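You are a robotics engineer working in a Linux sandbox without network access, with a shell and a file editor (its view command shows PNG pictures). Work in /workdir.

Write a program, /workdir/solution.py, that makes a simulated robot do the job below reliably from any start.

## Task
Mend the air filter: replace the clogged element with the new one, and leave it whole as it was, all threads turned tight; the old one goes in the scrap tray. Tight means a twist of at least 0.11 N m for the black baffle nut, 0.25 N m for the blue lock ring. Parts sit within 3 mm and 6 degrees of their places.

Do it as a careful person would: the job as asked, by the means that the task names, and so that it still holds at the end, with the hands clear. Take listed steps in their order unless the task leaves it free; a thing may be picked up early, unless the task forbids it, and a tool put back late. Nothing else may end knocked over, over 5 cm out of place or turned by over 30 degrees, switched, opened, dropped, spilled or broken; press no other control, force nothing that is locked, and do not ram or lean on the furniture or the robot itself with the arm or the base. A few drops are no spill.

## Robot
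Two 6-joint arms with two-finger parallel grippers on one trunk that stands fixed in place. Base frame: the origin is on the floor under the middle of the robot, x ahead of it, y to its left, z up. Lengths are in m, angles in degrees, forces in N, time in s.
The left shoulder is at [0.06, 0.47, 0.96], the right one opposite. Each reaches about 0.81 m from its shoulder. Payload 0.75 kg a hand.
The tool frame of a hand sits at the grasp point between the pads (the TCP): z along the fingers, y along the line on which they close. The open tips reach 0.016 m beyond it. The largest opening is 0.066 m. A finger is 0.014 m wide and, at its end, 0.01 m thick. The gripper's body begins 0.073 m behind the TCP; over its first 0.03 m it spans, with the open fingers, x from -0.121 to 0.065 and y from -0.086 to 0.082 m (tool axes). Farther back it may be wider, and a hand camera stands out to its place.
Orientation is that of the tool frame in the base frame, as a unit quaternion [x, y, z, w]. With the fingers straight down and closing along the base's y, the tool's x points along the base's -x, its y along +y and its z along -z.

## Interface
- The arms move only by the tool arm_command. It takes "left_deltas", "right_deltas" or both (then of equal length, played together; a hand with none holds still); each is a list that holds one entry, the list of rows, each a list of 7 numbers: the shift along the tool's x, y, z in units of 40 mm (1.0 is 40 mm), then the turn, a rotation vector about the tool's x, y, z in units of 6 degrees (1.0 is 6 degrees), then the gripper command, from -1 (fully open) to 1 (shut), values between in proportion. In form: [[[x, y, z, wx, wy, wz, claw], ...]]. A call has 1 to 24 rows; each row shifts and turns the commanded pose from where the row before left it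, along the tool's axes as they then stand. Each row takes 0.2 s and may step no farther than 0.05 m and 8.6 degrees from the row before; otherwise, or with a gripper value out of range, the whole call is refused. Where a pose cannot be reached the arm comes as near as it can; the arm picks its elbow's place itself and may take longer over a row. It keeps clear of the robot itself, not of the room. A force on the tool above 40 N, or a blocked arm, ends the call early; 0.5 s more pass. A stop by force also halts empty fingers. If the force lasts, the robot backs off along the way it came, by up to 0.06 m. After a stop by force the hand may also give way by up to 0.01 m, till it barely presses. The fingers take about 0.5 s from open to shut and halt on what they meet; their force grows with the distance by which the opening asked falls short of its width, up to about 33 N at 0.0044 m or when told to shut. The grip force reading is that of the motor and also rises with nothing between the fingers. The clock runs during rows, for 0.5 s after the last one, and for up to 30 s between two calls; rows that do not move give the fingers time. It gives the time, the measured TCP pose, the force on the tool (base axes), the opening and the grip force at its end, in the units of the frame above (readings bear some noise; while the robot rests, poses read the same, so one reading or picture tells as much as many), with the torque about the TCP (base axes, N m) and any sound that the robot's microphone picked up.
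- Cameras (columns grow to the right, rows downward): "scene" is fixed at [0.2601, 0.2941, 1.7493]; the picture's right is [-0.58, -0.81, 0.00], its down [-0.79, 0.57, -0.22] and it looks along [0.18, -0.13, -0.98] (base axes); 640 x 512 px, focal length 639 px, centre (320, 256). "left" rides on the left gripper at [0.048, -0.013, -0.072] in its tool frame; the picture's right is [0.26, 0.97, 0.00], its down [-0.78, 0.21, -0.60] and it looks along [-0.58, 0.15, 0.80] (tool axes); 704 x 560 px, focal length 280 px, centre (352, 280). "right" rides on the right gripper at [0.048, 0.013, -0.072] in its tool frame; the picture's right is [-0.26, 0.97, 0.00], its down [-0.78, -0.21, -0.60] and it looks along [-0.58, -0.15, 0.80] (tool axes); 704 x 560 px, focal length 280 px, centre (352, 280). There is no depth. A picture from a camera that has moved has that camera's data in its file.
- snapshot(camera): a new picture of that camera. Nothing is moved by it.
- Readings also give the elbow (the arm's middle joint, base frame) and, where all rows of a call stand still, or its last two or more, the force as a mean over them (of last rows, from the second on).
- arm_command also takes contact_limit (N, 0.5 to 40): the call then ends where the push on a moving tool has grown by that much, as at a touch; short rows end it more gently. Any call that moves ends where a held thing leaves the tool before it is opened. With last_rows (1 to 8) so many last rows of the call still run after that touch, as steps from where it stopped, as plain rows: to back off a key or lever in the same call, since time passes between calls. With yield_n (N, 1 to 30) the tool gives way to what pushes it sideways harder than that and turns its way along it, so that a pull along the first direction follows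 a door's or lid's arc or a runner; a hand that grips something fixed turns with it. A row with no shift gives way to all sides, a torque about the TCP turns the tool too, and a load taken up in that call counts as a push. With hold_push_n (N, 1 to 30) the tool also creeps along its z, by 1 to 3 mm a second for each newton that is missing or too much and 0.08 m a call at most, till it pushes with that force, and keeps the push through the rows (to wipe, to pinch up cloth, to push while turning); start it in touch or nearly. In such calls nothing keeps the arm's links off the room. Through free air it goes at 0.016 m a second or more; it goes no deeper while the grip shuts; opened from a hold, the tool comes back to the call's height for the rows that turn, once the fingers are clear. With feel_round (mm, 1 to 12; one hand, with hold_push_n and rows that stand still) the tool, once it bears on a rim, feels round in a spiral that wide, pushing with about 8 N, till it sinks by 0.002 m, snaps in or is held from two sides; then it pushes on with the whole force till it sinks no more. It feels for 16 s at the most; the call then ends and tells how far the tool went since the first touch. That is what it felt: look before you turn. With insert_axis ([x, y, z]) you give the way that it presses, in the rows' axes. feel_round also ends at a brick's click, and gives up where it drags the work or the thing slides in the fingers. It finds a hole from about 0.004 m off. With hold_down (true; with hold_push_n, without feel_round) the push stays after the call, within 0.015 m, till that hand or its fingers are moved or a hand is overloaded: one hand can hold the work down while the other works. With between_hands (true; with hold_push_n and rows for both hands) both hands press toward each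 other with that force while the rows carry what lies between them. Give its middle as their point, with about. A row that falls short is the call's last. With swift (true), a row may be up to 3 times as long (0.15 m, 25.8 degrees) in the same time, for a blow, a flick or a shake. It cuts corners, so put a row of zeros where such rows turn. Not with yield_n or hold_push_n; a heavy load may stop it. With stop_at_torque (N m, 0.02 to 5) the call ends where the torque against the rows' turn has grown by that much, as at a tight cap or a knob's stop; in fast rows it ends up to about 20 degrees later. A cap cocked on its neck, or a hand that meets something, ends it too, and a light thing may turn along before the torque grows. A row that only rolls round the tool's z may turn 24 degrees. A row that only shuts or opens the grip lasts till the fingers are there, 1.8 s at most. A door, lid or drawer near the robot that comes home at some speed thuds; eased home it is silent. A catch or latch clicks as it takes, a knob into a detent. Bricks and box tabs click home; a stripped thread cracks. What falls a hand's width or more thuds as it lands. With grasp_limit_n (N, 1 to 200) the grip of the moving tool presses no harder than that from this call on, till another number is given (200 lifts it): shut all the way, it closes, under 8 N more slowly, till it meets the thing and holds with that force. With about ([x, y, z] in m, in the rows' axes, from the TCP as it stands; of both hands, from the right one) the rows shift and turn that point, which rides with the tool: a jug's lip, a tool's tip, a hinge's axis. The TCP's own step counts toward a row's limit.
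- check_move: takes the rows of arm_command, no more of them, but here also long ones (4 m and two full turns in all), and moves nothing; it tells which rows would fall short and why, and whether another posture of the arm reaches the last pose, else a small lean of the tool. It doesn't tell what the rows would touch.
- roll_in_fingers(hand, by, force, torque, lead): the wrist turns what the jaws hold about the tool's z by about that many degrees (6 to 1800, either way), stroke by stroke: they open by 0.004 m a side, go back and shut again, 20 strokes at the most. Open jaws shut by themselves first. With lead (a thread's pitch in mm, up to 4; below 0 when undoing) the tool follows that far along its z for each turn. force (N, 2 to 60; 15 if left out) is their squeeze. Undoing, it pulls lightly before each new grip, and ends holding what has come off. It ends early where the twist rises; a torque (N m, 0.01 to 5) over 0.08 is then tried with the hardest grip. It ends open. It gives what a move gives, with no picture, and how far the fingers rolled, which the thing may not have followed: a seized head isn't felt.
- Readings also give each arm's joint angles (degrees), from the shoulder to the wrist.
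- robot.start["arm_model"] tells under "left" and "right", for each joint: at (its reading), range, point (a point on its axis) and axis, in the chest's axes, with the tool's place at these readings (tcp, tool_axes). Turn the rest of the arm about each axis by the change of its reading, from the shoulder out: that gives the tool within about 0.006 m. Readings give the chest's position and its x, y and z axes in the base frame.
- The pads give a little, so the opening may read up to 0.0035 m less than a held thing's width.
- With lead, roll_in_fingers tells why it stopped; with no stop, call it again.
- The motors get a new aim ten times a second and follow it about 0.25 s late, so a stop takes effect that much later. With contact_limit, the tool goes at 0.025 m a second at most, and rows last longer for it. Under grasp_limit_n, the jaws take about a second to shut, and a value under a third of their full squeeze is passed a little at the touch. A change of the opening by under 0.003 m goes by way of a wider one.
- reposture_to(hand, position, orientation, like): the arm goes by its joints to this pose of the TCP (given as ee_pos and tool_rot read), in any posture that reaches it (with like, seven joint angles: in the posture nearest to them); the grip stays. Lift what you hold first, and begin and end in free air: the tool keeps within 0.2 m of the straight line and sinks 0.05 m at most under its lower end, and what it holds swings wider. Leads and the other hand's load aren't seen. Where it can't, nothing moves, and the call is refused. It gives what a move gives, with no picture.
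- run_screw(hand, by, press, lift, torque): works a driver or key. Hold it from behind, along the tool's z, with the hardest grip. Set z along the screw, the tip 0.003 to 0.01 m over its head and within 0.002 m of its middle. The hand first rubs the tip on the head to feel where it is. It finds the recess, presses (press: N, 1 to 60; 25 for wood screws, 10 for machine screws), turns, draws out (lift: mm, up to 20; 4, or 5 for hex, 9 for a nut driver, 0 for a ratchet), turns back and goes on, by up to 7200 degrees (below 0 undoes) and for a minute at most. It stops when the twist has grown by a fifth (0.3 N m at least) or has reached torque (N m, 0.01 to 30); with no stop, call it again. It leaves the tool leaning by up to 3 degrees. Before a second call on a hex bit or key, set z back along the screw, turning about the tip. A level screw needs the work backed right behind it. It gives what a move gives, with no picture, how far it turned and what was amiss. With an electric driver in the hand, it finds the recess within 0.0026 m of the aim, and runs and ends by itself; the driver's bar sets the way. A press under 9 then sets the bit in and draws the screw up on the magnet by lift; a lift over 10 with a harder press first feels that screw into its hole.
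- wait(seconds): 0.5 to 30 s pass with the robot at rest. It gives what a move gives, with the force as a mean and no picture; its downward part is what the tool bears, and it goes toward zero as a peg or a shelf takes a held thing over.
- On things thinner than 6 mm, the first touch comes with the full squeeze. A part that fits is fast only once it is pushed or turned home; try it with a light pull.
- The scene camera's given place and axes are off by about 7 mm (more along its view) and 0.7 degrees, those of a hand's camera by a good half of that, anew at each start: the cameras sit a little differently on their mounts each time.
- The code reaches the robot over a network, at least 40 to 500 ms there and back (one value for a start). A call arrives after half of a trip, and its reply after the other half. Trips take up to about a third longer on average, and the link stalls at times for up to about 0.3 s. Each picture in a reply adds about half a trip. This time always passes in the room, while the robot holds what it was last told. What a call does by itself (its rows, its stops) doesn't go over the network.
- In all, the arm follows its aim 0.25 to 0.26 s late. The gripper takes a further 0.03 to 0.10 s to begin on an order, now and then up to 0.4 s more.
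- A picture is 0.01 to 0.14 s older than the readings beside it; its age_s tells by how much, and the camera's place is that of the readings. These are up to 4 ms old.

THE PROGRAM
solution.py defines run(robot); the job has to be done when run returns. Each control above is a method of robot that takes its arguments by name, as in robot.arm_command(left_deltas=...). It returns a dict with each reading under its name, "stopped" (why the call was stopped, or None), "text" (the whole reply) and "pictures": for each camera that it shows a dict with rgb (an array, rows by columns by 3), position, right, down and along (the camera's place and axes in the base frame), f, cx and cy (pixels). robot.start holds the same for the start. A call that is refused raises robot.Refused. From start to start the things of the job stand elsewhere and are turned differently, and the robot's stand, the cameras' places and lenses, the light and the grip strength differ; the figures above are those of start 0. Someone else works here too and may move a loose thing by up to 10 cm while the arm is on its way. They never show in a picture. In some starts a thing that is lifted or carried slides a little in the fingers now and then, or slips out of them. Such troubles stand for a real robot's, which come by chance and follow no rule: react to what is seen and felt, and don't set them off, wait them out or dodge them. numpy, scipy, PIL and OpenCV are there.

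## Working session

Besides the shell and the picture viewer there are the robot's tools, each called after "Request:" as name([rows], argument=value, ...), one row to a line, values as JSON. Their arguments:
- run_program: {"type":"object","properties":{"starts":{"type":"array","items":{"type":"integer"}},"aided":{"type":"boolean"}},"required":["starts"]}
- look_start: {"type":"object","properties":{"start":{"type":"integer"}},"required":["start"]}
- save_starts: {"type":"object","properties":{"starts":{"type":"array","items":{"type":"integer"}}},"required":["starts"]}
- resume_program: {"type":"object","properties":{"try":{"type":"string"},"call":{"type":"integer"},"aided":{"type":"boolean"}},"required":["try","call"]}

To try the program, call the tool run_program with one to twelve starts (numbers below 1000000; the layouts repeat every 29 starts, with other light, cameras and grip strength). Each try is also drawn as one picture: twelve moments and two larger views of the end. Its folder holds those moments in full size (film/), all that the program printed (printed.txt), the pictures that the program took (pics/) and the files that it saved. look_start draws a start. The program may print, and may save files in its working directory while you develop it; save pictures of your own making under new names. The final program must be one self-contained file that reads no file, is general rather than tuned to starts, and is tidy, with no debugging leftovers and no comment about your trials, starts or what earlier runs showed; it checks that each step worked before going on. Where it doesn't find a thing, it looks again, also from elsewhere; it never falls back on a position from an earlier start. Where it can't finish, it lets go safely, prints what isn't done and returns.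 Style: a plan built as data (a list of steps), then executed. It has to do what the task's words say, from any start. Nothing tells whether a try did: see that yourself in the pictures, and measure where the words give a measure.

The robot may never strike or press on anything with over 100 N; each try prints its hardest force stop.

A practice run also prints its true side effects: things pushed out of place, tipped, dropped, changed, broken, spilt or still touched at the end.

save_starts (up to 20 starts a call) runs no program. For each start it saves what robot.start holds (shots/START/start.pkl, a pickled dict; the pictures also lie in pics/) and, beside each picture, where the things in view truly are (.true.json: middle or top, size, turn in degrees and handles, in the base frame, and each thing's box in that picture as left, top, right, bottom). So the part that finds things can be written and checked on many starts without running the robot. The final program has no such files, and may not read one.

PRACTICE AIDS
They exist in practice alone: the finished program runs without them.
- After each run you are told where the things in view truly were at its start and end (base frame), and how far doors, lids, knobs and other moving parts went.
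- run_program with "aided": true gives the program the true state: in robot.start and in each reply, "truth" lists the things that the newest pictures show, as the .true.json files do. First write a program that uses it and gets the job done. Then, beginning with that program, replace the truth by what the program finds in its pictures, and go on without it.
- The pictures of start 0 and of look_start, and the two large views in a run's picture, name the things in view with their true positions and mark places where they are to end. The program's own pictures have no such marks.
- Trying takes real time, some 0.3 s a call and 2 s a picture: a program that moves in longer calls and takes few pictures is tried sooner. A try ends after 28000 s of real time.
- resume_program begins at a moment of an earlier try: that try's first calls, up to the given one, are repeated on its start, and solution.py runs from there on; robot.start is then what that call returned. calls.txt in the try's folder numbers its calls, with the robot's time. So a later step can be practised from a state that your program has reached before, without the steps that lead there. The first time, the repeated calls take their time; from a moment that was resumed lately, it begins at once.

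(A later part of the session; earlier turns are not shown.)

```bash
cd /workdir; cat runs/*_start1/printed.txt | sed 's/  */ /g' | cut -c1-220
```

```text
 4.7 c [415. 80. 960.] m-c [-2.8 0.2 2. ] q [47.9 36.4 54.4 0.1 89.4 0.1] qc-q [-0.21 0.44 -0.34 -0.1 -0.24 -0.46] qm-q [-0.04 0.07 -0.09 -0. 0.08 -0.08] F [-13.0, 13.5, -5.8] [-0.21, -0.2, 0.0]
wait 6.4 c [415. 80. 960.] m-c [-1.2 -0.7 1.9] q [47.8 36.8 53.8 0.1 89.6 -0.1] qc-q [-0.11 0.04 0.26 -0.1 -0.44 -0.26] qm-q [ 0.02 0.05 -0.13 -0.05 0.04 -0.03] F [-11.5, 12.6, -4.5] [-0.18, -0.22, 0.0]
wait 8.2 c [415. 80. 960.] m-c [-0.9 -0.7 2.1] q [47.8 36.8 53.7 0.1 89.6 -0.1] qc-q [-0.11 0.04 0.36 -0.1 -0.44 -0.26] qm-q [-0.03 -0.04 0.09 0.01 -0.14 -0.07] F [-10.8, 11.2, -3.1] [-0.19, -0.14, 0.02]
wait 9.9 c [415. 80. 960.] m-c [-0.7 -0.7 2.1] q [47.8 36.9 53.6 0.1 89.6 -0.1] qc-q [-0.11 -0.06 0.46 -0.1 -0.44 -0.26] qm-q [-0.04 -0.1 0.12 0.01 -0.11 -0.09] F [-9.0, 10.0, -2.6] [-0.17, -0.17, 0.03]
wait 11.7 c [415. 80. 960.] m-c [-0.7 -0.8 2.1] q [47.8 36.9 53.6 0.1 89.6 -0.1] qc-q [-0.11 -0.06 0.46 -0.1 -0.44 -0.26] qm-q [-0.04 -0.08 0.09 0.01 -0.1 -0.08] F [-8.0, 8.0, -1.4] [-0.11, -0.14, 0.0]
z 12.6 c [415. 80. 957.] m-c [-0.2 -1.3 5. ] q [47.8 36.9 53.6 0.1 89.4 -0.1] qc-q [-0.11 -0.05 1. -0.1 -0.8 -0.26] qm-q [-0.04 0.12 -0.24 0.01 0.23 -0.09] F [1.9, -1.9, 4.5] [0.23, 0.21, 0.06]
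z 13.7 c [415. 80. 954.] m-c [-0.2 -1.3 5.4] q [47.8 36.9 54. 0.1 88.9 -0.1] qc-q [-0.11 -0.02 1.13 -0.1 -0.85 -0.26] qm-q [-0.06 -0.02 0.1 0.07 -0.02 -0.11] F [3.6, -4.7, 5.3] [0.24, 0.19, 0.03]
z 14.7 c [415. 80. 951.] m-c [-0.1 -1.3 6.1] q [47.8 36.9 54.5 0.1 88.4 -0.1] qc-q [-0.11 0.01 1.15 -0.1 -0.9 -0.26] qm-q [-0.03 0.05 -0.1 -0.04 0.15 0.03] F [3.3, -3.2, 4.3] [0.27, 0.19, 0.02]
z 15.6 c [415. 80. 948.] m-c [ 0.3 -1.5 6.4] q [47.8 36.9 55. 0.1 87.9 -0.1] qc-q [-0.11 0.05 1.15 -0.1 -0.95 -0.26] qm-q [-0.07 0.05 -0.06 0.02 -0.03 -0.02] F [2.9, -4.0, 4.6] [0.22, 0.19, 0.06]
z 16.6 c [415. 80. 945.] m-c [ 0.2 -1.4 6.9] q [47.7 36.9 55.4 0.1 87.4 -0.1] qc-q [-0.01 0.1 1.24 -0.1 -0.98 -0.26] qm-q [ 0.03 0.03 0.04 0.02 -0.02 -0.02] F [2.8, -2.8, 4.4] [0.23, 0.23, 0.04]
z 17.5 c [415. 80. 942.] m-c [ 0.4 -1.4 6.5] q [47.7 37. 56. 0.1 86.7 -0.1] qc-q [-0.01 0.05 1.12 -0.1 -0.82 -0.26] qm-q [ 0.03 -0.09 0.12 -0.03 -0.09 -0.01] F [2.4, -3.2, 5.1] [0.26, 0.21, 0.0]
z 18.5 c [415. 80. 939.] m-c [ 0. -1.4 6.5] q [47.7 37. 56.6 0.1 86.2 -0.1] qc-q [-0.01 0.11 0.99 -0.1 -0.85 -0.26] qm-q [ 0.05 -0.02 -0.03 0.02 -0. -0. ] F [3.0, -3.8, 4.4] [0.23, 0.17, 0.01]
z 19.5 c [415. 80. 936.] m-c [ 0.4 -1.3 6.9] q [47.7 37. 57. 0.1 85.7 -0.1] qc-q [-0.01 0.18 1.05 -0.1 -0.87 -0.26] qm-q [ 0.01 0.08 -0.1 0.02 0.07 -0.04] F [3.1, -2.7, 4.2] [0.23, 0.2, 0.06]
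z 20.4 c [415. 80. 933.] m-c [ 0.3 -1.3 6.6] q [47.7 37.1 57.5 0.1 85.1 -0.1] qc-q [-0.01 0.15 0.99 -0.1 -0.79 -0.26] qm-q [ 0.03 -0.07 0.11 -0.03 -0.1 -0.01] F [3.4, -2.2, 5.0] [0.24, 0.2, 0.03]
z 21.4 c [415. 80. 930.] m-c [ 0.6 -1.5 6.9] q [47.7 37.1 57.9 0.1 84.6 -0.1] qc-q [-0.01 0.23 1.03 -0.1 -0.8 -0.26] qm-q [ 0.02 0.08 -0.03 -0.03 -0. -0.02] F [2.2, -2.4, 4.6] [0.23, 0.2, 0.06]
z 22.3 c [415. 80. 927.] m-c [ 0.6 -1.5 7.1] q [47.7 37.3 58.3 0.1 84.2 -0.1] qc-q [-0.01 0.12 1.05 -0.1 -0.92 -0.26] qm-q [ 0.02 -0.05 -0.01 -0.03 -0.09 -0.03] F [2.0, -3.3, 5.2] [0.26, 0.22, 0.02]
z 23.3 c [415. 80. 924.] m-c [ 0.7 -1.3 7.3] q [47.7 37.3 58.7 0.1 83.7 -0.2] qc-q [-0.01 0.21 1.07 -0.1 -0.92 -0.16] qm-q [-0.02 0.09 -0.13 0.02 0.09 0.03] F [3.2, -3.2, 5.3] [0.25, 0.22, 0.05]
z 24.2 c [415. 80. 927.] m-c [ 0.6 -1.2 4. ] q [47.7 37.4 58.7 0.1 83.7 -0.2] qc-q [-0.01 0.02 0.65 -0.1 -0.42 -0.16] qm-q [-0.02 -0.04 -0.02 0.02 0.01 0.03] F [-4.7, 5.3, -0.1] [-0.21, -0.22, 0.06]
z 25.2 c [415. 80. 930.] m-c [-0.4 -0.3 0.8] q [47.7 37.4 58.7 0.1 84.1 -0.2] qc-q [-0.01 -0.07 0.23 -0.1 -0.3 -0.16] qm-q [ 0.03 -0.01 -0.03 -0.05 -0. 0.08] F [-8.4, 8.8, -0.9] [-0.22, -0.23, 0.05]
z 26.1 c [415. 80. 933.] m-c [-0.6 -0.1 0.3] q [47.7 37.4 58.2 0.1 84.7 -0.2] qc-q [-0.01 -0.15 0.29 -0.1 -0.39 -0.16] qm-q [ 0.01 -0.05 0.07 -0. -0.05 0.06] F [-11.5, 12.0, -3.8] [-0.19, -0.2, 0.06]
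z 27.1 c [415. 80. 936.] m-c [-1.2 0.4 -1.7] q [47.7 37.4 58. 0.1 85.1 -0.2] qc-q [-0.01 -0.22 0.05 -0.1 -0.27 -0.16] qm-q [ 0.03 -0.05 0.07 -0.02 0. 0.08] F [-11.5, 11.6, -4.0] [-0.21, -0.21, 0.05]
z 28.1 c [415. 80. 939.] m-c [-0.9 0.3 -2. ] q [47.7 37.4 57.4 0.1 85.7 -0.2] qc-q [-0.01 -0.29 0.19 -0.1 -0.35 -0.16] qm-q [ 0.01 -0.04 0.14 -0.02 -0.07 0.06] F [-9.8, 11.0, -4.3] [-0.21, -0.25, -0.03]
z 29.0 c [415. 80. 942.] m-c [-0.6 0.1 -1.7] q [47.7 37.4 56.8 0.1 86.4 -0.2] qc-q [-0.01 -0.35 0.32 -0.1 -0.52 -0.16] qm-q [-0. -0.02 0.06 -0.02 -0.13 0.05] F [-11.3, 11.4, -4.3] [-0.22, -0.24, 0.01]
z 30.0 c [415. 80. 945.] m-c [-0.3 -0.1 -2.2] q [47.7 37.4 56.3 0.1 86.8 -0.2] qc-q [-0.01 -0.4 0.34 -0.1 -0.38 -0.16] qm-q [-0.01 0.03 0. -0.02 -0.01 0.04] F [-8.2, 9.4, -4.2] [-0.24, -0.23, 0.03]
z 30.9 c [415. 80. 948.] m-c [-0.8 0.6 -3.3] q [47.7 37.4 55.9 0.1 87.4 -0.2] qc-q [-0.01 -0.45 0.25 -0.1 -0.45 -0.16] qm-q [-0.02 0.01 0.08 -0.03 -0.01 0.04] F [-9.4, 9.9, -5.6] [-0.22, -0.27, 0.0]
z 31.9 c [415. 80. 951.] m-c [-0.5 0. -3.3] q [47.7 37.5 55.3 0.1 87.9 -0.2] qc-q [-0.01 -0.59 0.35 -0.1 -0.4 -0.16] qm-q [-0.02 -0.1 0.12 0.03 -0.09 0.03] F [-9.3, 11.1, -4.6] [-0.29, -0.23, 0.06]
z 32.8 c [415. 80. 954.] m-c [-0.5 0.3 -4.8] q [47.7 37.5 55. 0.1 88.3 -0.2] qc-q [-0.01 -0.62 0.13 -0.1 -0.25 -0.16] qm-q [-0.02 -0.04 0.03 -0.03 -0.01 0.04] F [-9.5, 10.7, -4.7] [-0.24, -0.22, 0.03]
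z 33.9 c [415. 80. 957.] m-c [-0.5 0.4 -4.8] q [47.7 37.5 54.4 0.1 89. -0.2] qc-q [-0.01 -0.65 0.2 -0.1 -0.4 -0.16] qm-q [-0.04 0.01 -0.03 0.02 0.01 0.01] F [-8.9, 10.3, -5.6] [-0.21, -0.22, 0.01]
z 34.9 c [415. 80. 960.] m-c [-0.8 0.4 -4.8] q [47.7 37.5 53.9 0.1 89.5 -0.2] qc-q [-0.01 -0.66 0.16 -0.1 -0.34 -0.16] qm-q [-0.02 -0.07 0.04 0.02 0.02 0.04] F [-9.8, 9.3, -5.4] [-0.23, -0.22, 0.02]
z 35.8 c [415. 80. 957.] m-c [-0.7 0.3 -1.7] q [47.7 37.5 53.9 0.1 89.5 -0.2] qc-q [-0.01 -0.65 0.7 -0.1 -0.9 -0.16] qm-q [-0.02 -0.03 -0.05 0.02 0.07 0.04] F [1.3, -2.5, 1.4] [0.23, 0.21, 0.03]
z 36.8 c [415. 80. 954.] m-c [ 0. -0.9 -0.1] q [47.7 37.5 54.1 0.1 88.9 -0.2] qc-q [-0.01 -0.62 1.03 -0.1 -0.85 -0.16] qm-q [ 0.04 -0.1 0.12 -0.06 -0.11 0.1 ] F [7.3, -7.1, 4.1] [0.25, 0.22, 0.01]
z 37.8 c [415. 80. 951.] m-c [ 0.8 -1.1 1. ] q [47.7 37.5 54.5 0.1 88.4 -0.2] qc-q [-0.01 -0.59 1.15 -0.1 -0.9 -0.16] qm-q [-0.05 0.06 -0.2 0.04 0.1 0.01] F [6.5, -6.8, 4.5] [0.25, 0.18, 0.0]
z 38.7 c [415. 80. 948.] m-c [ 0.6 -0.7 1.3] q [47.7 37.5 55. 0.1 87.9 -0.2] qc-q [-0.01 -0.55 1.15 -0.1 -0.95 -0.16] qm-q [-0.06 -0.03 -0.02 0.04 0.02 -0.01] F [5.6, -6.9, 3.6] [0.27, 0.2, 0.04]
z 39.7 c [415. 80. 945.] m-c [ 0.3 -0.6 1.2] q [47.7 37.5 55.6 0.1 87.3 -0.2] qc-q [-0.01 -0.5 1.04 -0.1 -0.88 -0.16] qm-q [-0.04 -0.06 0.03 0.04 -0. 0.01] F [6.2, -6.3, 3.7] [0.22, 0.23, 0.03]
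z 40.6 c [415. 80. 942.] m-c [ 0.5 -1. 2.1] q [47.7 37.5 56. 0.1 86.8 -0.2] qc-q [-0.01 -0.45 1.12 -0.1 -0.92 -0.16] qm-q [-0.01 -0.01 -0.05 -0.01 0.03 0.04] F [5.4, -6.3, 4.2] [0.22, 0.17, 0.02]
z 41.6 c [415. 80. 939.] m-c [ 0.8 -0.8 2.3] q [47.7 37.5 56.5 0.1 86.2 -0.2] qc-q [-0.01 -0.39 1.09 -0.1 -0.85 -0.16] qm-q [-0.05 0.05 -0.13 -0.01 0.14 0. ] F [6.3, -6.6, 3.9] [0.23, 0.2, 0.03]
z 42.5 c [415. 80. 936.] m-c [ 0.3 -0.6 2.1] q [47.7 37.5 57.1 0.1 85.7 -0.2] qc-q [-0.01 -0.32 0.95 -0.1 -0.87 -0.16] qm-q [-0.03 -0.01 -0. -0.01 -0.02 0.02] F [4.3, -5.4, 4.6] [0.19, 0.19, 0.01]
z 43.5 c [415. 80. 933.] m-c [ 0.5 -0.7 2.6] q [47.7 37.5 57.6 0.1 85.1 -0.2] qc-q [-0.01 -0.25 0.89 -0.1 -0.79 -0.16] qm-q [-0.02 0. -0.05 -0.05 0.01 0.04] F [5.2, -5.9, 5.1] [0.26, 0.23, 0.01]
z 44.5 c [415. 80. 930.] m-c [ 0.7 -0.9 3.4] q [47.7 37.5 58. 0.1 84.6 -0.2] qc-q [-0.01 -0.17 0.93 -0.1 -0.8 -0.16] qm-q [-0.04 -0.01 -0.01 0.01 -0.08 0.01] F [4.8, -4.2, 4.0] [0.24, 0.19, 0.01]
wait 46.2 c [415. 80. 930.] m-c [ 0.3 -1. 2.8] q [47.7 37.5 58. 0.1 84.5 -0.2] qc-q [-0.01 -0.17 0.93 -0.1 -0.7 -0.16] qm-q [-0. -0.05 0.17 0.01 -0.12 0.05] F [3.2, -4.8, 3.6] [0.23, 0.17, 0.01]
wait 48.0 c [415. 80. 930.] m-c [ 0.2 -0.9 2.4] q [47.7 37.5 58.1 0.1 84.5 -0.2] qc-q [-0.01 -0.17 0.83 -0.1 -0.7 -0.16] qm-q [ 0.02 0.06 -0.04 -0.05 0.04 0.07] F [2.2, -3.6, 2.8] [0.18, 0.15, 0.01]
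wait 49.9 c [415. 80. 930.] m-c [ 0.4 -0.7 2. ] q [47.7 37.6 58.2 0.1 84.5 -0.2] qc-q [-0.01 -0.27 0.73 -0.1 -0.7 -0.16] qm-q [-0.01 -0.03 -0.08 -0.05 -0.03 0.04] F [1.3, -2.4, 3.2] [0.19, 0.16, -0.02]
wait 51.6 c [415. 80. 930.] m-c [ 0.3 -0.6 1.7] q [47.7 37.6 58.2 0.1 84.5 -0.2] qc-q [-0.01 -0.27 0.73 -0.1 -0.7 -0.16] qm-q [-0.03 0.04 -0.14 -0. 0.07 0.02] F [1.0, -1.7, 2.0] [0.15, 0.15, 0.03]
r 52.6 c [416.3 78.5 930. ] m-c [-0.5 0.4 2. ] q [47.7 37.6 58. 0.1 84.5 -0.2] qc-q [-0.01 0.24 0.03 -0.1 -0.31 -0.15] qm-q [-0.01 0.11 -0.13 -0.05 0.08 0.04] F [-12.9, 14.0, -3.9] [-0.2, -0.18, 0.02]
r 53.6 c [417.7 77. 930. ] m-c [-0.8 0.4 2.2] q [47.7 38.2 57. 0.1 84.9 -0.2] qc-q [-0.01 0.15 0.11 -0.1 -0.31 -0.15] qm-q [ 0.01 -0.01 -0.01 -0.05 0.09 0.06] F [-12.6, 14.9, -4.4] [-0.23, -0.2, 0.01]
r 54.5 c [419. 75.5 930. ] m-c [-0.8 0.5 2.7] q [47.7 38.6 56.2 0.1 85.4 -0.2] qc-q [-0.01 0.28 -0.02 -0.1 -0.4 -0.15] qm-q [ 0.01 0.08 -0.18 -0.05 0.06 0.06] F [-13.8, 14.0, -4.1] [-0.2, -0.19, 0.0]
r 55.5 c [420.4 74.1 930. ] m-c [-0.4 0.4 1.9] q [47.7 39.3 55. 0.1 85.8 -0.2] qc-q [-0.01 0.11 0.23 -0.1 -0.38 -0.15] qm-q [-0.03 0.02 0.03 -0.05 0.01 0.03] F [-13.6, 13.9, -3.8] [-0.22, -0.22, 0.01]
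r 56.4 c [421.7 72.6 930. ] m-c [-0.8 0.5 1.8] q [47.7 39.8 54.2 0.1 86.2 -0.2] qc-q [-0. 0.15 0.05 -0.1 -0.35 -0.15] qm-q [ 0. -0.04 0.05 -0.05 -0.05 0.06] F [-13.4, 14.7, -3.1] [-0.22, -0.24, 0.0]
r 57.4 c [423. 71.1 930. ] m-c [-0.3 0.2 2.5] q [47.7 40.4 53. 0.1 86.7 -0.2] qc-q [-0. 0.11 0.26 -0.1 -0.41 -0.15] qm-q [-0.01 0.06 -0.13 -0.05 0.13 0.04] F [-14.1, 14.0, -3.9] [-0.21, -0.22, 0.0]
r 58.4 c [424.4 69.6 930. ] m-c [-0.4 0.1 1.6] q [47.7 41. 52. 0.1 87.1 -0.2] qc-q [-0. 0.07 0.24 -0.1 -0.36 -0.15] qm-q [ 0. 0.06 -0.04 -0.05 0.04 0.06] F [-13.9, 15.2, -4.1] [-0.23, -0.22, 0.02]
r 59.3 c [425.7 68.1 930. ] m-c [-0.5 0.3 1.5] q [47.7 41.6 51. 0.1 87.6 -0.2] qc-q [-0. 0.05 0.2 -0.1 -0.39 -0.15] qm-q [ 0. -0.03 0.05 -0.05 -0.06 0.06] F [-13.7, 14.9, -4.0] [-0.25, -0.21, -0.01]
r 60.2 c [424.4 69.6 930. ] m-c [ 0.9 -1.3 1.5] q [47.7 41.6 51. 0.1 87.6 -0.2] qc-q [-0. -0.53 1.24 -0.1 -0.86 -0.15] qm-q [-0. 0.01 -0.03 -0.05 -0.03 0.06] F [1.1, -1.8, 3.2] [0.06, 0.04, 0.01]
r 61.2 c [423. 71.1 930. ] m-c [ 0.4 -0.6 -4.1] q [47.7 41.6 52.1 0.1 87.1 -0.2] qc-q [-0. -1.09 1.16 -0.1 -0.81 -0.15] qm-q [-0.03 -0.01 -0.01 0.02 0.1 0.02] F [9.6, -9.5, 4.0] [0.22, 0.22, 0.0]
r 62.2 c [421.7 72.6 930. ] m-c [ 0.4 -0.9 -8.4] q [47.7 41.6 53. 0.1 86.7 -0.2] qc-q [-0. -1.65 1.25 -0.1 -0.85 -0.15] qm-q [-0.03 -0.07 0.02 0.05 -0.01 0.02] F [11.2, -12.5, 2.6] [0.25, 0.23, 0.01]
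r 63.1 c [420.4 74.1 930. ] m-c [ 0. -0.3 -13.8] q [47.7 41.5 54. 0.1 86.3 -0.2] qc-q [-0.01 -2.09 1.23 -0.1 -0.88 -0.15] qm-q [-0.02 0.06 0.02 -0.03 0.03 0.04] F [12.8, -15.5, 1.9] [0.22, 0.24, 0.04]
r 64.1 c [419. 75.5 930. ] m-c [ -0.3 -0. -16.6] q [47.7 41.3 55.1 0.1 85.8 -0.2] qc-q [-0.01 -2.42 1.08 -0.1 -0.8 -0.15] qm-q [ 0. -0.07 0.06 -0.05 -0.03 0.05] F [14.9, -16.3, 2.1] [0.24, 0.19, -0.01]
r 65.1 c [417.7 77. 930. ] m-c [ -0.2 -0.1 -15.6] q [47.7 40.7 56. 0.1 85.5 -0.2] qc-q [-0.01 -2.35 1.11 -0.1 -0.91 -0.15] qm-q [-0. 0.01 -0.09 -0.05 0.04 0.05] F [15.3, -16.8, 0.6] [0.23, 0.26, 0.0]
r 66.0 c [416.3 78.5 930. ] m-c [ -0.1 -0.3 -15.9] q [47.7 40.2 56.9 0.1 85. -0.2] qc-q [-0.01 -2.36 1.13 -0.1 -0.81 -0.15] qm-q [ 0. 0.04 -0.08 -0.05 0.1 0.06] F [15.6, -16.1, 1.4] [0.24, 0.2, 0.02]
r 67.0 c [415. 80. 930.] m-c [ -0.2 0. -15.7] q [47.7 39.6 57.9 0.1 84.6 -0.2] qc-q [-0.01 -2.27 1.03 -0.1 -0.8 -0.16] qm-q [-0.04 -0.09 0.19 0.01 -0.19 0.01] F [14.5, -15.5, -0.2] [0.25, 0.2, 0.01]
r 68.0 c [413.7 81.5 930. ] m-c [ -0.3 -0.2 -15.3] q [47.7 39.1 58.8 0.1 84.2 -0.2] qc-q [-0.01 -2.27 1.01 -0.1 -0.79 -0.16] qm-q [-0.02 -0.09 0.1 0.01 -0.1 0.03] F [14.1, -15.5, 1.1] [0.23, 0.19, 0.05]
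r 68.9 c [412.3 83. 930. ] m-c [ -0.3 -0.3 -15. ] q [47.7 38.6 59.6 0.1 83.9 -0.2] qc-q [-0.01 -2.26 1.08 -0.1 -0.86 -0.16] qm-q [ 0.01 0.04 -0.09 -0.04 0.11 0.06] F [15.0, -16.1, 2.2] [0.21, 0.19, 0.01]
r 69.9 c [411. 84.5 930. ] m-c [ -0.5 0.1 -14.5] q [47.7 38. 60.6 0.1 83.5 -0.2] qc-q [-0.01 -2.15 0.93 -0.1 -0.83 -0.16] qm-q [-0.01 0.03 -0.09 -0.05 0.12 0.05] F [14.0, -15.7, 1.1] [0.25, 0.19, 0.02]
r 70.8 c [409.6 85.9 930. ] m-c [ 0.1 -0.2 -14.8] q [47.7 37.6 61.4 0.1 83.1 -0.2] qc-q [-0.02 -2.23 0.97 -0.1 -0.79 -0.16] qm-q [-0.04 -0.02 -0.04 0.01 -0.03 -0. ] F [14.4, -15.7, 1.6] [0.23, 0.22, 0.03]
r 71.8 c [408.3 87.4 930. ] m-c [ 0.2 -0.6 -14.9] q [47.7 37.2 62. 0.1 82.8 -0.2] qc-q [-0.02 -2.3 1.2 -0.1 -0.84 -0.16] qm-q [-0.03 -0. 0.06 0.01 -0.05 0.01] F [13.0, -15.7, 1.8] [0.23, 0.22, 0.01]
r 72.8 c [407. 88.9 930. ] m-c [ 0. -0.2 -15. ] q [47.7 36.7 63. 0.1 82.4 -0.2] qc-q [-0.02 -2.27 1.01 -0.1 -0.79 -0.16] qm-q [-0.05 -0.07 0.08 0.01 -0.1 -0.01] F [13.3, -14.9, 1.3] [0.22, 0.23, -0.01]
r 73.7 c [408.3 87.4 930. ] m-c [ -1.3 1.3 -14.8] q [47.7 36.6 63.1 0.1 82.3 -0.2] qc-q [-0.02 -1.7 0.1 -0.1 -0.34 -0.16] qm-q [-0.05 0.02 -0.04 0.01 0.03 -0.01] F [1.8, -0.9, -3.3] [-0.03, -0.05, 0.05]
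r 74.7 c [409.6 85.9 930. ] m-c [ -1.1 0.8 -11. ] q [47.7 36.6 62.3 0.1 82.6 -0.2] qc-q [-0.02 -1.23 0.07 -0.1 -0.29 -0.16] qm-q [-0.03 0.04 -0.02 0.04 -0.02 0.01] F [-5.7, 5.5, -5.0] [-0.23, -0.2, 0.05]
r 75.7 c [411. 84.5 930. ] m-c [-1. 0.7 -7.1] q [47.7 36.6 61.6 0.1 82.9 -0.2] qc-q [-0.01 -0.75 -0.07 -0.1 -0.23 -0.16] qm-q [-0.01 0.02 -0.04 -0.04 -0.05 0.04] F [-7.2, 7.8, -3.9] [-0.24, -0.19, -0.01]
r 76.6 c [412.3 83. 930. ] m-c [-0.7 0.6 -2. ] q [47.7 36.6 60.6 0.1 83.3 -0.2] qc-q [-0.01 -0.26 0.08 -0.1 -0.26 -0.16] qm-q [-0.03 -0.04 0.07 -0.02 -0.01 0.02] F [-9.8, 11.1, -4.3] [-0.21, -0.21, 0.05]
r 77.6 c [413.7 81.5 930. ] m-c [-1. 0.6 1.6] q [47.7 36.6 59.9 0.1 83.7 -0.2] qc-q [-0.01 0.23 -0.09 -0.1 -0.29 -0.16] qm-q [ 0. 0. 0.01 -0.05 -0.05 0.06] F [-12.0, 14.2, -4.1] [-0.21, -0.22, 0.02]
r 78.5 c [415. 80. 930.] m-c [-1. 0.8 1.8] q [47.7 37. 59.1 0.1 84. -0.2] qc-q [-0.01 0.33 -0.17 -0.1 -0.2 -0.16] qm-q [-0.01 0.06 -0.03 -0.05 0.03 0.05] F [-12.9, 13.6, -3.6] [-0.26, -0.23, 0.07]
t 79.5 c [416.5 81.3 930. ] m-c [-1.9 -1.1 2.2] q [47.6 37.2 58.7 0.1 84.2 -0.3] qc-q [-0.13 0.13 0.22 -0.1 -0.4 -0.27] qm-q [ 0.09 0.06 -0.07 -0.05 0.07 0.04] F [-13.7, 13.8, -3.6] [-0.23, -0.19, 0.06]
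t 80.5 c [418. 82.7 930. ] m-c [-1.4 -0.7 2.1] q [47.4 37.3 58.6 0.1 84.2 -0.6] qc-q [-0.15 0.04 0.31 -0.1 -0.4 -0.19] qm-q [-0. -0.03 0.04 -0.05 0.05 -0.06] F [-11.9, 11.6, -3.6] [-0.2, -0.23, 0.08]
t 81.5 c [419.5 84. 930. ] m-c [-1.2 -0.8 2.4] q [47.1 37.3 58.6 0.1 84.3 -0.9] qc-q [-0.06 0.05 0.3 -0.1 -0.49 -0.11] qm-q [ 0.07 0.03 -0.13 -0.05 0.06 0.02] F [-7.9, 8.7, -2.4] [-0.1, -0.1, 0.06]
t 82.4 c [420.9 85.4 930. ] m-c [-1.2 -1.1 2.2] q [47. 37.3 58.5 0.1 84.3 -1.1] qc-q [-0.18 0.06 0.38 -0.1 -0.48 -0.12] qm-q [-0.02 0.07 -0.06 -0.05 0.05 0.02] F [-9.3, 10.0, -2.6] [-0.14, -0.1, 0.05]
t 83.4 c [422.4 86.7 930. ] m-c [-1.3 -1.1 2. ] q [46.8 37.3 58.5 0.1 84.3 -1.2] qc-q [-0.2 0.07 0.36 -0.1 -0.48 -0.24] qm-q [-0.07 0.04 0.03 0.05 -0.05 -0.03] F [-9.9, 10.8, -2.9] [-0.08, -0.11, 0.04]
< truncated lines 78-85 >
...6, 0.01, -0.02]
t 92.0 c [418. 82.7 930. ] m-c [1.4 0.5 2. ] q [47.1 37.5 58.3 0.1 84.4 -1. ] qc-q [ 0.15 -0.16 0.61 -0.1 -0.6 0.21] qm-q [-0.01 0.03 -0.11 -0.05 0.04 0.03] F [-2.6, 3.5, 1.3] [0.05, 0.04, -0.01]
t 93.0 c [416.5 81.3 930. ] m-c [2. 1. 1.9] q [47.2 37.5 58.3 0.1 84.4 -0.8] qc-q [ 0.27 -0.17 0.62 -0.1 -0.6 0.23] qm-q [ 0.02 0.04 -0.11 -0.05 0.03 -0.03] F [2.4, -1.4, 2.6] [0.18, 0.12, -0.04]
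t 94.0 c [415. 80. 930.] m-c [1.8 1. 2. ] q [47.4 37.5 58.3 0.1 84.4 -0.6] qc-q [ 0.29 -0.17 0.63 -0.1 -0.6 0.24] qm-q [ 0.05 -0.01 -0.04 -0.05 0.01 -0. ] F [-3.2, 5.3, 0.5] [-0.08, -0.04, -0.02]
t 95.0 c [413.5 78.7 930. ] m-c [1.8 1.1 1.8] q [47.6 37.5 58.3 0.1 84.4 -0.4] qc-q [ 0.31 -0.17 0.63 -0.1 -0.61 0.26] qm-q [ 0.06 -0.04 0.05 -0.05 -0.05 0.11] F [-2.2, 3.8, -1.0] [-0.07, -0.06, -0.02]
t 95.9 c [412. 77.3 930. ] m-c [1.9 0.8 1.8] q [47.9 37.5 58.3 0.1 84.4 -0.1] qc-q [ 0.22 -0.17 0.63 -0.1 -0.61 0.18] qm-q [-0. 0.04 -0.1 -0.05 0.01 0.05] F [-3.7, 4.5, 0.8] [-0.01, 0.0, -0.03]
t 96.9 c [410.5 76. 930. ] m-c [1.7 0.6 1.6] q [48.1 37.5 58.3 0.1 84.4 0.1] qc-q [ 0.24 -0.17 0.63 -0.1 -0.6 0.2 ] qm-q [ 0.04 0.04 -0.06 -0.05 -0.03 0.09] F [-2.6, 4.8, 0.9] [-0.01, -0.03, -0.04]
t 97.8 c [409.1 74.6 930. ] m-c [1.5 0.6 1.6] q [48.4 37.5 58.3 0.1 84.4 0.4] qc-q [ 0.16 -0.16 0.62 -0.1 -0.6 0.11] qm-q [-0.03 0.04 -0.05 -0.05 -0.03 0.02] F [-1.5, 4.0, -0.6] [0.0, -0.03, -0.01]
t 98.8 c [407.6 73.3 930. ] m-c [1.4 0.3 1.3] q [48.6 37.5 58.3 0.1 84.4 0.6] qc-q [ 0.18 -0.16 0.61 -0.1 -0.6 0.13] qm-q [ 0.02 0.08 -0.07 -0.05 -0.06 -0.04] F [-1.8, 3.9, 0.9] [-0.03, 0.0, -0.01]
t 99.8 c [406.1 72. 930. ] m-c [1.7 0.9 1.2] q [48.8 37.6 58.3 0.1 84.4 0.8] qc-q [ 0.19 -0.25 0.6 -0.1 -0.59 0.15] qm-q [-0.03 -0.08 0.07 -0.05 -0.13 0.02] F [1.5, -0.9, 3.4] [0.12, 0.09, -0.03]
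t 100.7 c [407.6 73.3 930. ] m-c [-0.2 -0.7 1.1] q [48.8 37.6 58.3 0.1 84.4 0.8] qc-q [-0.02 -0.26 0.61 -0.1 -0.6 -0.07] qm-q [ 0. 0. -0.06 -0. 0.02 -0.06] F [-5.0, 4.8, -0.7] [-0.1, -0.08, 0.0]
t 101.7 c [409.1 74.6 930. ] m-c [-1.4 -1.8 1.1] q [48.8 37.6 58.3 0.1 84.4 0.8] qc-q [-0.24 -0.26 0.62 -0.1 -0.6 -0.29] qm-q [-0.04 0.01 -0.08 -0. 0.03 -0.1 ] F [-8.1, 7.7, -2.2] [-0.16, -0.08, -0.02]
t 102.6 c [410.5 76. 930. ] m-c [-0.9 -1.6 1.3] q [48.5 37.6 58.2 0.1 84.4 0.5] qc-q [-0.16 -0.27 0.73 -0.1 -0.6 -0.2 ] qm-q [-0. 0.02 -0.04 -0. 0.08 0.04] F [-0.4, -0.6, 0.4] [-0.01, 0.0, 0.05]
t 103.6 c [412. 77.3 930. ] m-c [-0.8 -1.6 1.2] q [48.3 37.6 58.3 0.1 84.4 0.3] qc-q [-0.18 -0.27 0.63 -0.1 -0.61 -0.22] qm-q [-0.03 0.05 -0.16 -0. 0.08 0.02] F [1.3, -0.3, 1.5] [-0.02, 0.01, 0.03]
t 104.5 c [413.5 78.7 930. ] m-c [-1.3 -1.9 0.9] q [48.1 37.6 58.3 0.1 84.4 0.1] qc-q [-0.19 -0.27 0.63 -0.1 -0.61 -0.24] qm-q [ 0.01 0.02 -0.05 -0. -0. 0.06] F [-0.4, -0.8, 2.5] [0.15, 0.13, 0.06]
t 105.5 c [415. 80. 930.] m-c [-1. -1.8 0.9] q [47.9 37.6 58.3 0.1 84.4 -0.1] qc-q [-0.21 -0.27 0.63 -0.1 -0.6 -0.26] qm-q [-0.03 0.06 -0.13 -0. 0.03 0.01] F [-2.8, 2.1, 1.5] [0.0, 0.02, 0.03]
w0 106.5 c [415. 80. 930.] m-c [-0.5 -1.9 0.5] q [47.7 37.6 58.3 0.4 84.2 -0.3] qc-q [-0.28 -0.26 0.62 0.31 -0.4 -0.4 ] qm-q [ 0.01 0.05 -0.03 0.01 0.01 0.03] F [5.7, -6.6, 4.1] [0.28, 0.18, -0.02]
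w0 107.4 c [415. 80. 930.] m-c [-0.2 -1.7 0. ] q [47.3 37.6 58.4 1.4 84.1 -0.8] qc-q [-0.14 -0.26 0.52 0.01 -0.28 -0.24] qm-q [-0.01 0.13 -0.16 0.04 0.12 -0.01] F [-2.3, 2.4, 0.0] [-0.01, -0.14, 0.05]
w0 108.4 c [415. 80. 930.] m-c [-0.6 -1.5 0.1] q [47.1 37.6 58.4 1.9 84.2 -1. ] qc-q [-0.21 -0.24 0.51 0.21 -0.37 -0.38] qm-q [ 0.05 0.09 -0.1 -0.05 0.08 0.02] F [-8.9, 9.3, -2.1] [-0.18, -0.28, 0.01]
w0 109.3 c [415. 80. 930.] m-c [-0.9 -1.8 0.1] q [46.9 37.6 58.4 2.6 84.3 -1.3] qc-q [-0.27 -0.23 0.5 0.22 -0.44 -0.42] qm-q [ 0.01 0.14 -0.17 0.02 0.06 -0.15] F [-8.5, 7.5, -1.7] [-0.12, -0.26, 0.04]
w0 110.3 c [415. 80. 930.] m-c [-0.8 -1.5 0.2] q [46.7 37.7 58.3 3.1 84.3 -1.6] qc-q [-0.34 -0.31 0.59 0.42 -0.42 -0.46] qm-q [ 0.04 -0.03 0.04 -0.12 -0. 0.04] F [-1.8, 1.2, 0.7] [0.24, 0.16, 0.02]
w0 111.2 c [415. 80. 930.] m-c [0.7 0. 0. ] q [46.6 37.7 58.3 2.8 84.3 -1.9] qc-q [ 0.03 -0.33 0.6 0.02 -0.44 0.18] qm-q [-0.03 -0.09 0.19 0.03 -0.13 0.08] F [-0.8, 1.5, 1.2] [0.18, 0.26, -0.04]
w0 112.2 c [415. 80. 930.] m-c [ 0.8 0. -1.2] q [46.7 37.7 58.6 2.3 84. -1.7] qc-q [ 0.19 -0.34 0.31 -0.19 -0.17 0.32] qm-q [ 0.05 -0.08 0.07 0.02 -0.08 0.11] F [7.3, -6.8, 3.3] [0.17, 0.28, -0.07]
w0 113.2 c [415. 80. 930.] m-c [ 1. 0.4 -1.5] q [46.9 37.7 58.6 1.8 83.9 -1.4] qc-q [ 0.26 -0.36 0.32 -0.39 -0.08 0.36] qm-q [-0.01 -0.04 0.06 0.05 0.06 -0.12] F [5.8, -6.4, 2.4] [0.1, 0.16, -0.01]
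w0 114.1 c [415. 80. 930.] m-c [ 0.6 0.2 -1.7] q [47.3 37.7 58.7 0.8 83.9 -0.9] qc-q [ 0.12 -0.36 0.22 -0.09 -0.1 0.2 ] qm-q [ 0.02 -0.13 0.13 0.02 -0.1 -0.07] F [2.7, -1.0, 0.8] [-0.06, 0.07, 0.0]
w0 115.1 c [415. 80. 930.] m-c [ 1.1 0.5 -1.9] q [47.4 37.7 58.7 0.3 83.9 -0.7] qc-q [ 0.29 -0.37 0.23 -0.3 -0.1 0.34] qm-q [ 0.03 -0.02 -0.01 0.05 0.02 -0.11] F [2.4, -2.4, 0.9] [-0.07, 0.06, -0.01]
w0 116.0 c [415. 80. 930.] m-c [ 0.9 0.4 -1.9] q [47.7 37.7 58.7 -0.3 83.9 -0.3] qc-q [ 0.25 -0.37 0.23 -0.4 -0.11 0.29] qm-q [ 0.03 0.02 -0.09 -0.07 0.12 0.02] F [0.1, 0.9, -0.1] [-0.17, -0.07, -0.04]
w0 117.0 c [415. 80. 930.] m-c [ 0.6 0.1 -1.9] q [48. 37.7 58.7 -1.1 83.9 0.1] qc-q [ 0.22 -0.37 0.24 -0.31 -0.11 0.23] qm-q [ 0.05 0.08 -0.2 0. 0.24 0.01] F [-0.5, 1.5, -0.2] [-0.19, -0.02, -0.02]
w0 118.0 c [415. 80. 930.] m-c [ 0.5 0.3 -1.7] q [48.3 37.7 58.7 -1.8 84. 0.5] qc-q [ 0.18 -0.36 0.24 -0.31 -0.2 0.17] qm-q [-0.01 -0.04 -0. 0.04 -0. 0.04] F [-2.9, 4.7, -2.1] [-0.18, -0.08, -0.05]
w0 118.9 c [415. 80. 930.] m-c [ 0.9 0.7 -1.6] q [48.5 37.7 58.7 -2.6 84. 0.8] qc-q [ 0.25 -0.35 0.25 -0.21 -0.19 0.21] qm-q [ 0.06 -0.04 -0.01 -0.04 0.03 -0.05] F [-3.1, 4.5, -1.1] [-0.27, -0.13, 0.0]
w0 119.9 c [415. 80. 930.] m-c [ 0.5 0.2 -1.5] q [48.8 37.7 58.7 -3.1 84. 1.1] qc-q [ 0.21 -0.34 0.25 -0.42 -0.18 0.25] qm-q [ 0.02 -0.02 -0.04 -0.05 0.04 -0.04] F [0.2, 1.6, 0.0] [-0.17, -0.03, -0.03]
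w0 120.8 c [415. 80. 930.] m-c [-0.2 -0.5 -1.6] q [48.8 37.7 58.7 -2.8 84. 1.1] qc-q [-0.05 -0.35 0.25 -0.01 -0.19 -0.09] qm-q [-0.02 0.05 -0.16 0.06 0.15 -0.13] F [-2.1, 0.7, -0.3] [-0.07, -0.14, -0.02]
w0 121.8 c [415. 80. 930.] m-c [-1.1 -1. -1.8] q [48.8 37.7 58.7 -2.5 84. 0.9] qc-q [-0.32 -0.36 0.24 0.39 -0.2 -0.23] qm-q [-0.01 0.01 -0.05 0.02 0.09 0.06] F [-3.6, 2.7, -1.5] [-0.09, -0.19, -0.01]
w0 122.8 c [415. 80. 930.] m-c [-1.1 -1.1 -2. ] q [48.5 37.7 58.7 -1.6 84. 0.5] qc-q [-0.28 -0.37 0.24 0.19 -0.21 -0.17] qm-q [-0.03 0.01 -0.04 -0.01 0.04 0.04] F [6.6, -8.9, 3.5] [0.33, 0.13, 0.07]
w0 123.7 c [415. 80. 930.] m-c [-1. -0.9 -2.2] q [48.2 37.7 58.7 -0.8 84. 0.1] qc-q [-0.25 -0.37 0.23 0.1 -0.21 -0.11] qm-q [-0.05 0.02 -0.03 -0.04 0.04 -0.06] F [-3.8, 4.9, -1.1] [0.02, -0.16, 0.0]
w0 124.7 c [415. 80. 930.] m-c [-0.9 -0.8 -2.1] q [47.9 37.7 58.7 -0.1 84. -0.3] qc-q [-0.21 -0.37 0.23 0.1 -0.2 -0.06] qm-q [-0.04 -0.05 0.06 -0.02 -0.06 -0.03] F [6.3, -7.8, 3.6] [0.25, 0.18, -0.01]
w1 125.7 c [415. 80. 930.] m-c [-1.8 -0.5 0.9] q [47.8 37.7 58.1 0.1 85. -0.3] qc-q [-0.11 0.25 -0.27 -0.1 -0.03 -0.05] qm-q [ 0.05 0.03 -0.05 -0.03 -0. -0.06] F [-11.8, 13.0, -4.3] [-0.13, -0.22, 0.03]
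w1 126.6 c [415. 80. 930.] m-c [-1.7 0.1 2.1] q [47.8 38.1 57.1 0. 86.1 -0.3] qc-q [-0.11 0.48 -0.39 -0.01 0.06 -0.05] qm-q [ 0. -0.03 0.13 0.04 -0.11 -0.1 ] F [-12.3, 14.3, -3.1] [-0.29, -0.13, 0.02]
w1 127.6 c [415. 80. 930.] m-c [-1.2 -0.1 2.7] q [47.8 38.6 56.1 -0.1 87. -0.3] qc-q [-0.11 0.63 -0.52 0.09 0.35 -0.05] qm-q [ 0.04 -0.01 0.09 -0.03 -0.04 -0.05] F [-13.2, 15.6, -3.5] [-0.24, -0.16, 0.03]
w1 128.7 c [415. 80. 930.] m-c [-1.1 -0.4 2.6] q [47.8 39.4 54.8 0. 88.3 -0.3] qc-q [-0.11 0.49 -0.39 -0.01 0.25 -0.05] qm-q [ 0.03 -0.05 0.08 -0.06 -0.06 0.04] F [-13.9, 13.5, -4.3] [-0.25, -0.24, 0.01]
w1 129.7 c [415. 80. 930.] m-c [-1.1 -0.3 2.8] q [47.8 40.4 53. 0. 90.2 -0.4] qc-q [-0.1 0.17 0.22 -0.02 -0.43 0.05] qm-q [-0.01 -0.04 0.05 0.04 -0.07 0.09] F [-12.6, 13.6, -4.2] [-0.18, -0.16, 0.03]
w1 130.7 c [415. 80. 930.] m-c [-0.4 -0.7 -1.1] q [47.8 40.4 53.6 -0.1 89.3 -0.4] qc-q [-0.11 -0.51 0.81 0.09 -0.75 0.05] qm-q [-0.01 0.04 0.04 0.04 -0.05 0.1 ] F [7.7, -7.9, 3.7] [0.15, 0.26, 0.02]
w1 131.6 c [415. 80. 930.] m-c [-0.1 -1.1 -6.1] q [47.8 40.4 54.6 0. 88. -0.4] qc-q [-0.11 -1.17 0.98 -0.01 -0.65 0.05] qm-q [-0.01 0.05 -0.01 -0.04 0.04 0.1 ] F [9.8, -10.4, 2.8] [0.18, 0.21, 0.01]
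w1 132.6 c [415. 80. 930.] m-c [ -0.4 -0.1 -13.1] q [47.8 40.4 56. -0.1 86.7 -0.4] qc-q [-0.11 -1.82 0.71 0.09 -0.54 0.05] qm-q [-0.01 0.02 -0.02 -0.05 0.03 0.1 ] F [13.5, -15.9, 0.9] [0.18, 0.28, 0.04]
w1 133.5 c [415. 80. 930.] m-c [ -0.4 -0.3 -15.5] q [47.8 40.2 56.9 0. 85.7 -0.4] qc-q [-0.11 -2.25 0.93 -0. -0.73 0.05] qm-q [-0.03 -0.04 -0.01 -0.08 -0.04 0.08] F [14.8, -16.2, 1.0] [0.21, 0.22, 0.03]
w1 134.5 c [415. 80. 930.] m-c [ -0.3 -0.3 -15.6] q [47.8 39.7 57.8 0. 84.7 -0.4] qc-q [-0.11 -2.37 1.13 0. -0.9 0.04] qm-q [-0.08 -0.02 -0.03 0.05 0.01 -0.09] F [14.3, -14.7, 0.8] [0.22, 0.18, 0.04]
w1 135.5 c [415. 80. 930.] m-c [ -0.2 -0.4 -15.5] q [47.8 39.1 58.7 0. 83.7 -0.4] qc-q [-0.11 -2.38 1.31 0.01 -1.07 0.04] qm-q [-0.08 0.06 -0.04 0.03 0.02 0.02] F [13.7, -16.2, 0.6] [0.2, 0.25, 0.01]
w1 136.4 c [415. 80. 930.] m-c [ -0.2 -0.3 -14.9] q [47.8 38.3 60. 0. 82.3 -0.4] qc-q [-0.11 -2.17 1.06 0.01 -0.83 0.04] qm-q [-0.08 0.06 -0.04 0.02 0.04 0.02] F [14.2, -15.6, 1.6] [0.23, 0.18, -0.02]
w1 137.4 c [415. 80. 930.] m-c [ -0.2 -0.3 -15.6] q [47.7 37.8 61. 0. 81.2 -0.4] qc-q [-0.02 -2.26 1.11 0.01 -0.89 0.04] qm-q [ 0.03 0.06 -0.01 0. 0. -0.08] F [13.7, -15.5, 1.2] [0.21, 0.15, 0.02]
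w1 138.3 c [415. 80. 930.] m-c [ -0.1 -0.5 -15.6] q [47.7 37.3 61.9 0. 80.1 -0.4] qc-q [-0.02 -2.34 1.23 0.02 -0.94 0.04] qm-q [ 0.02 -0.03 0.14 0.04 -0.13 -0.09] F [14.4, -14.6, 0.4] [0.23, 0.21, 0.03]
w1 139.4 c [415. 80. 930.] m-c [ -0.3 -0.2 -15.6] q [47.7 36.5 63.3 0. 78.6 -0.4] qc-q [-0.02 -2.1 0.84 0.02 -0.58 0.03] qm-q [ 0.02 -0.03 0.17 0.03 -0.13 -0.09] F [12.8, -15.1, 1.4] [0.22, 0.16, 0.03]
w1 140.4 c [415. 80. 930.] m-c [ -1.2 1. -13.9] q [47.7 36.4 63.3 0. 79.1 -0.4] qc-q [-0.02 -1.44 -0.17 0.02 0.06 0.04] qm-q [ 0.03 -0.01 -0.01 -0.04 0.05 -0.07] F [-4.5, 3.4, -5.6] [-0.2, -0.25, 0.0]
w1 141.3 c [415. 80. 930.] m-c [-1. 0.3 -7.7] q [47.7 36.4 62.1 0. 80.4 -0.4] qc-q [-0.02 -0.86 0.01 0.01 -0.09 0.04] qm-q [ 0.05 -0.01 -0.02 0.01 0.06 -0.06] F [-7.8, 7.8, -3.7] [-0.18, -0.2, -0.01]
w1 142.3 c [415. 80. 930.] m-c [-1.1 0.6 -5.4] q [47.7 36.4 61.7 0. 81. -0.4] qc-q [-0.01 -0.27 -0.64 0.01 0.47 0.04] qm-q [ 0.05 -0.03 -0.03 -0.05 0.04 0.06] F [-8.6, 9.2, -4.4] [-0.28, -0.15, -0.01]
w1 143.2 c [415. 80. 930.] m-c [-1.1 0.2 2. ] q [47.7 36.4 60.1 0.1 82.7 -0.4] qc-q [-0.01 0.32 -0.09 -0.09 -0.07 0.04] qm-q [ 0.03 0.08 -0.05 -0.01 0.16 0.07] F [-13.2, 13.6, -3.7] [-0.14, -0.26, 0.03]
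w1 144.2 c [415. 80. 930.] m-c [-0.7 0.2 2.4] q [47.7 36.9 59.1 0. 83.7 -0.4] qc-q [-0.01 0.43 -0.17 0. 0.1 0.04] qm-q [ 0.03 -0.01 0.15 0.02 -0.04 -0.08] F [-12.4, 14.0, -3.5] [-0.28, -0.15, 0.0]
w2 145.2 c [415. 80. 930.] m-c [-1.2 0.5 2.9] q [47.7 37. 58.9 0.1 84.2 -1. ] qc-q [-0.01 0.33 0.03 -0.1 -0.4 -0.06] qm-q [ 0.01 -0.08 0.2 0.01 -0.21 -0.02] F [-8.8, 8.0, -1.8] [0.01, -0.04, 0.0]
w2 146.1 c [415. 80. 930.] m-c [-1.1 0.5 2.9] q [47.7 37. 58.9 0.1 84.2 -1.4] qc-q [-0.01 0.33 0.03 -0.1 -0.4 -0.36] qm-q [ 0. -0.07 0.17 0.01 -0.2 -0.09] F [-5.7, 6.9, -0.3] [0.12, 0.08, 0.04]
w2 147.1 c [415. 80. 930.] m-c [-1. 0.4 2.9] q [47.7 37.1 58.8 0.1 84.2 -2.4] qc-q [-0.01 0.23 0.13 -0.1 -0.4 -0.06] qm-q [ 0. -0.13 0.21 0.01 -0.17 -0.01] F [-6.9, 6.9, -0.2] [0.11, 0.08, 0.01]
w2 148.0 c [415. 80. 930.] m-c [-0.9 0.3 2.9] q [47.7 37.1 58.8 0.1 84.2 -2.9] qc-q [-0.01 0.23 0.13 -0.1 -0.4 -0.25] qm-q [-0. -0.09 0.15 0.01 -0.14 0.08] F [-7.0, 8.1, -0.3] [0.1, 0.07, 0.01]
w2 149.0 c [415. 80. 930.] m-c [-0.7 0.3 2.8] q [47.7 37.1 58.8 0.1 84.1 -3.6] qc-q [-0.01 0.23 0.13 -0.1 -0.31 -0.25] qm-q [-0.02 -0.06 0.1 0.01 -0.03 0.05] F [-7.6, 7.5, -0.8] [0.09, 0.02, 0.01]
w2 149.9 c [415. 80. 930.] m-c [-0.7 0.1 2.9] q [47.7 37.1 58.8 0.1 84.1 -3.3] qc-q [-0.01 0.23 0.13 -0.1 -0.3 0.15] qm-q [-0. -0.02 0.02 0.01 0.01 -0.09] F [0.3, -0.4, 3.3] [0.25, 0.19, -0.05]
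w2 150.9 c [415. 80. 930.] m-c [-0.7 0.1 2.7] q [47.7 37.1 58.8 0.1 84.1 -3. ] qc-q [-0.01 0.23 0.13 -0.1 -0.3 0.54] qm-q [-0. -0.02 0.05 0.01 -0.02 0.08] F [0.0, -0.7, 3.0] [0.25, 0.2, 0.01]
w2 151.8 c [415. 80. 930.] m-c [-0.6 0. 2.5] q [47.7 37.1 58.8 0.1 84. -1.9] qc-q [-0.01 0.23 0.13 -0.1 -0.2 0.14] qm-q [ 0.01 -0.07 0.18 -0.04 -0.11 0.02] F [-0.4, -0.6, 3.4] [0.24, 0.23, -0.02]
w2 152.8 c [415. 80. 930.] m-c [-0.6 0. 2.3] q [47.7 37.1 58.8 0.1 84. -1.5] qc-q [-0.01 0.23 0.13 -0.1 -0.2 0.44] qm-q [ 0.01 -0.07 0.21 -0.04 -0.14 -0.02] F [0.7, 0.6, 2.0] [0.25, 0.23, -0.05]
w2 153.8 c [415. 80. 930.] m-c [-0.6 0. 2.1] q [47.7 37.1 58.8 0.1 84. -0.6] qc-q [-0.01 0.23 0.13 -0.1 -0.2 0.24] qm-q [-0. 0.03 0.08 0.01 0. 0.08] F [-2.6, 1.8, 0.8] [0.06, 0.08, -0.07]
w2 154.7 c [415. 80. 930.] m-c [-0.6 0. 2. ] q [47.7 37.2 58.8 0.1 84. 0.3] qc-q [-0.01 0.13 0.13 -0.1 -0.2 0.04] qm-q [-0. -0.07 0.09 0.01 -0.02 -0.05] F [-2.0, 1.8, 0.5] [0.1, 0.05, -0.01]
w2 155.7 c [415. 80. 930.] m-c [-0.6 0. 1.9] q [47.7 37.2 58.9 0.1 84. 0.6] qc-q [-0.01 0.13 0.03 -0.1 -0.2 0.44] qm-q [-0. -0.06 0.01 0.01 -0.04 0.01] F [-1.4, 1.8, 1.1] [0.1, 0.1, -0.04]
w2 156.7 c [415. 80. 930.] m-c [-0.5 0. 1.8] q [47.7 37.2 58.9 0.1 84. 1.5] qc-q [-0.01 0.13 0.03 -0.1 -0.2 0.24] qm-q [-0.01 -0.04 -0.01 0.01 -0.04 -0.02] F [-1.2, 1.3, 1.1] [0.1, 0.04, -0.03]
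w2 157.6 c [415. 80. 930.] m-c [-0.3 -0.1 1.6] q [47.7 37.2 58.9 0.1 84. 2.4] qc-q [-0.01 0.13 0.03 -0.1 -0.2 0.04] qm-q [-0.02 0.01 -0.07 0.01 -0.04 -0.06] F [-1.5, 1.9, 0.1] [0.1, 0.05, -0.07]
w2 158.6 c [415. 80. 930.] m-c [-0.3 -0.1 1.5] q [47.7 37.2 58.9 0.1 84. 2.7] qc-q [-0.01 0.13 0.03 -0.1 -0.2 0.44] qm-q [-0.02 0.02 -0.05 0.01 -0.05 0. ] F [-2.1, 2.0, 1.1] [0.12, 0.08, -0.03]
w2 159.5 c [415. 80. 930.] m-c [-0.3 -0.1 1.4] q [47.7 37.2 58.9 0.1 83.9 2.7] qc-q [-0.01 0.13 0.03 -0.1 -0.1 -0.26] qm-q [-0.02 0.02 -0.04 0.01 0.03 0. ] F [-2.2, 1.7, 0.9] [0.09, 0.07, 0.03]
w2 160.5 c [415. 80. 930.] m-c [-0.3 -0.1 1.3] q [47.7 37.2 58.9 0.1 83.9 1.9] qc-q [-0.01 0.13 0.03 -0.1 -0.1 -0.16] qm-q [-0.02 0.02 -0.03 0.01 0.01 0.08] F [-2.0, 1.4, 1.5] [0.1, 0.06, 0.03]
w2 161.4 c [415. 80. 930.] m-c [-0.3 -0.1 1.2] q [47.7 37.2 58.9 0.1 83.9 1. ] qc-q [-0.01 0.13 0.03 -0.1 -0.1 0.04] qm-q [-0.02 0.02 -0.01 0.01 -0. 0.06] F [-1.9, 2.3, 1.4] [0.08, 0.09, -0.02]
w2 162.4 c [415. 80. 930.] m-c [-0.3 -0.1 1.1] q [47.7 37.2 58.9 0.1 83.9 0.7] qc-q [-0.01 0.13 0.03 -0.1 -0.1 -0.36] qm-q [-0.04 0.12 -0.16 0.06 0.16 -0.13] F [-1.9, 1.5, 0.6] [0.14, 0.05, 0.06]
w2 163.4 c [415. 80. 930.] m-c [-0.4 0. 1.2] q [47.7 37.2 58.9 0.1 83.9 -0.4] qc-q [-0.01 0.13 0.03 -0.1 -0.1 0.04] qm-q [-0.02 -0.01 0.05 0.01 -0.03 0.02] F [-4.9, 4.4, -1.4] [-0.09, -0.11, -0.02]
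```

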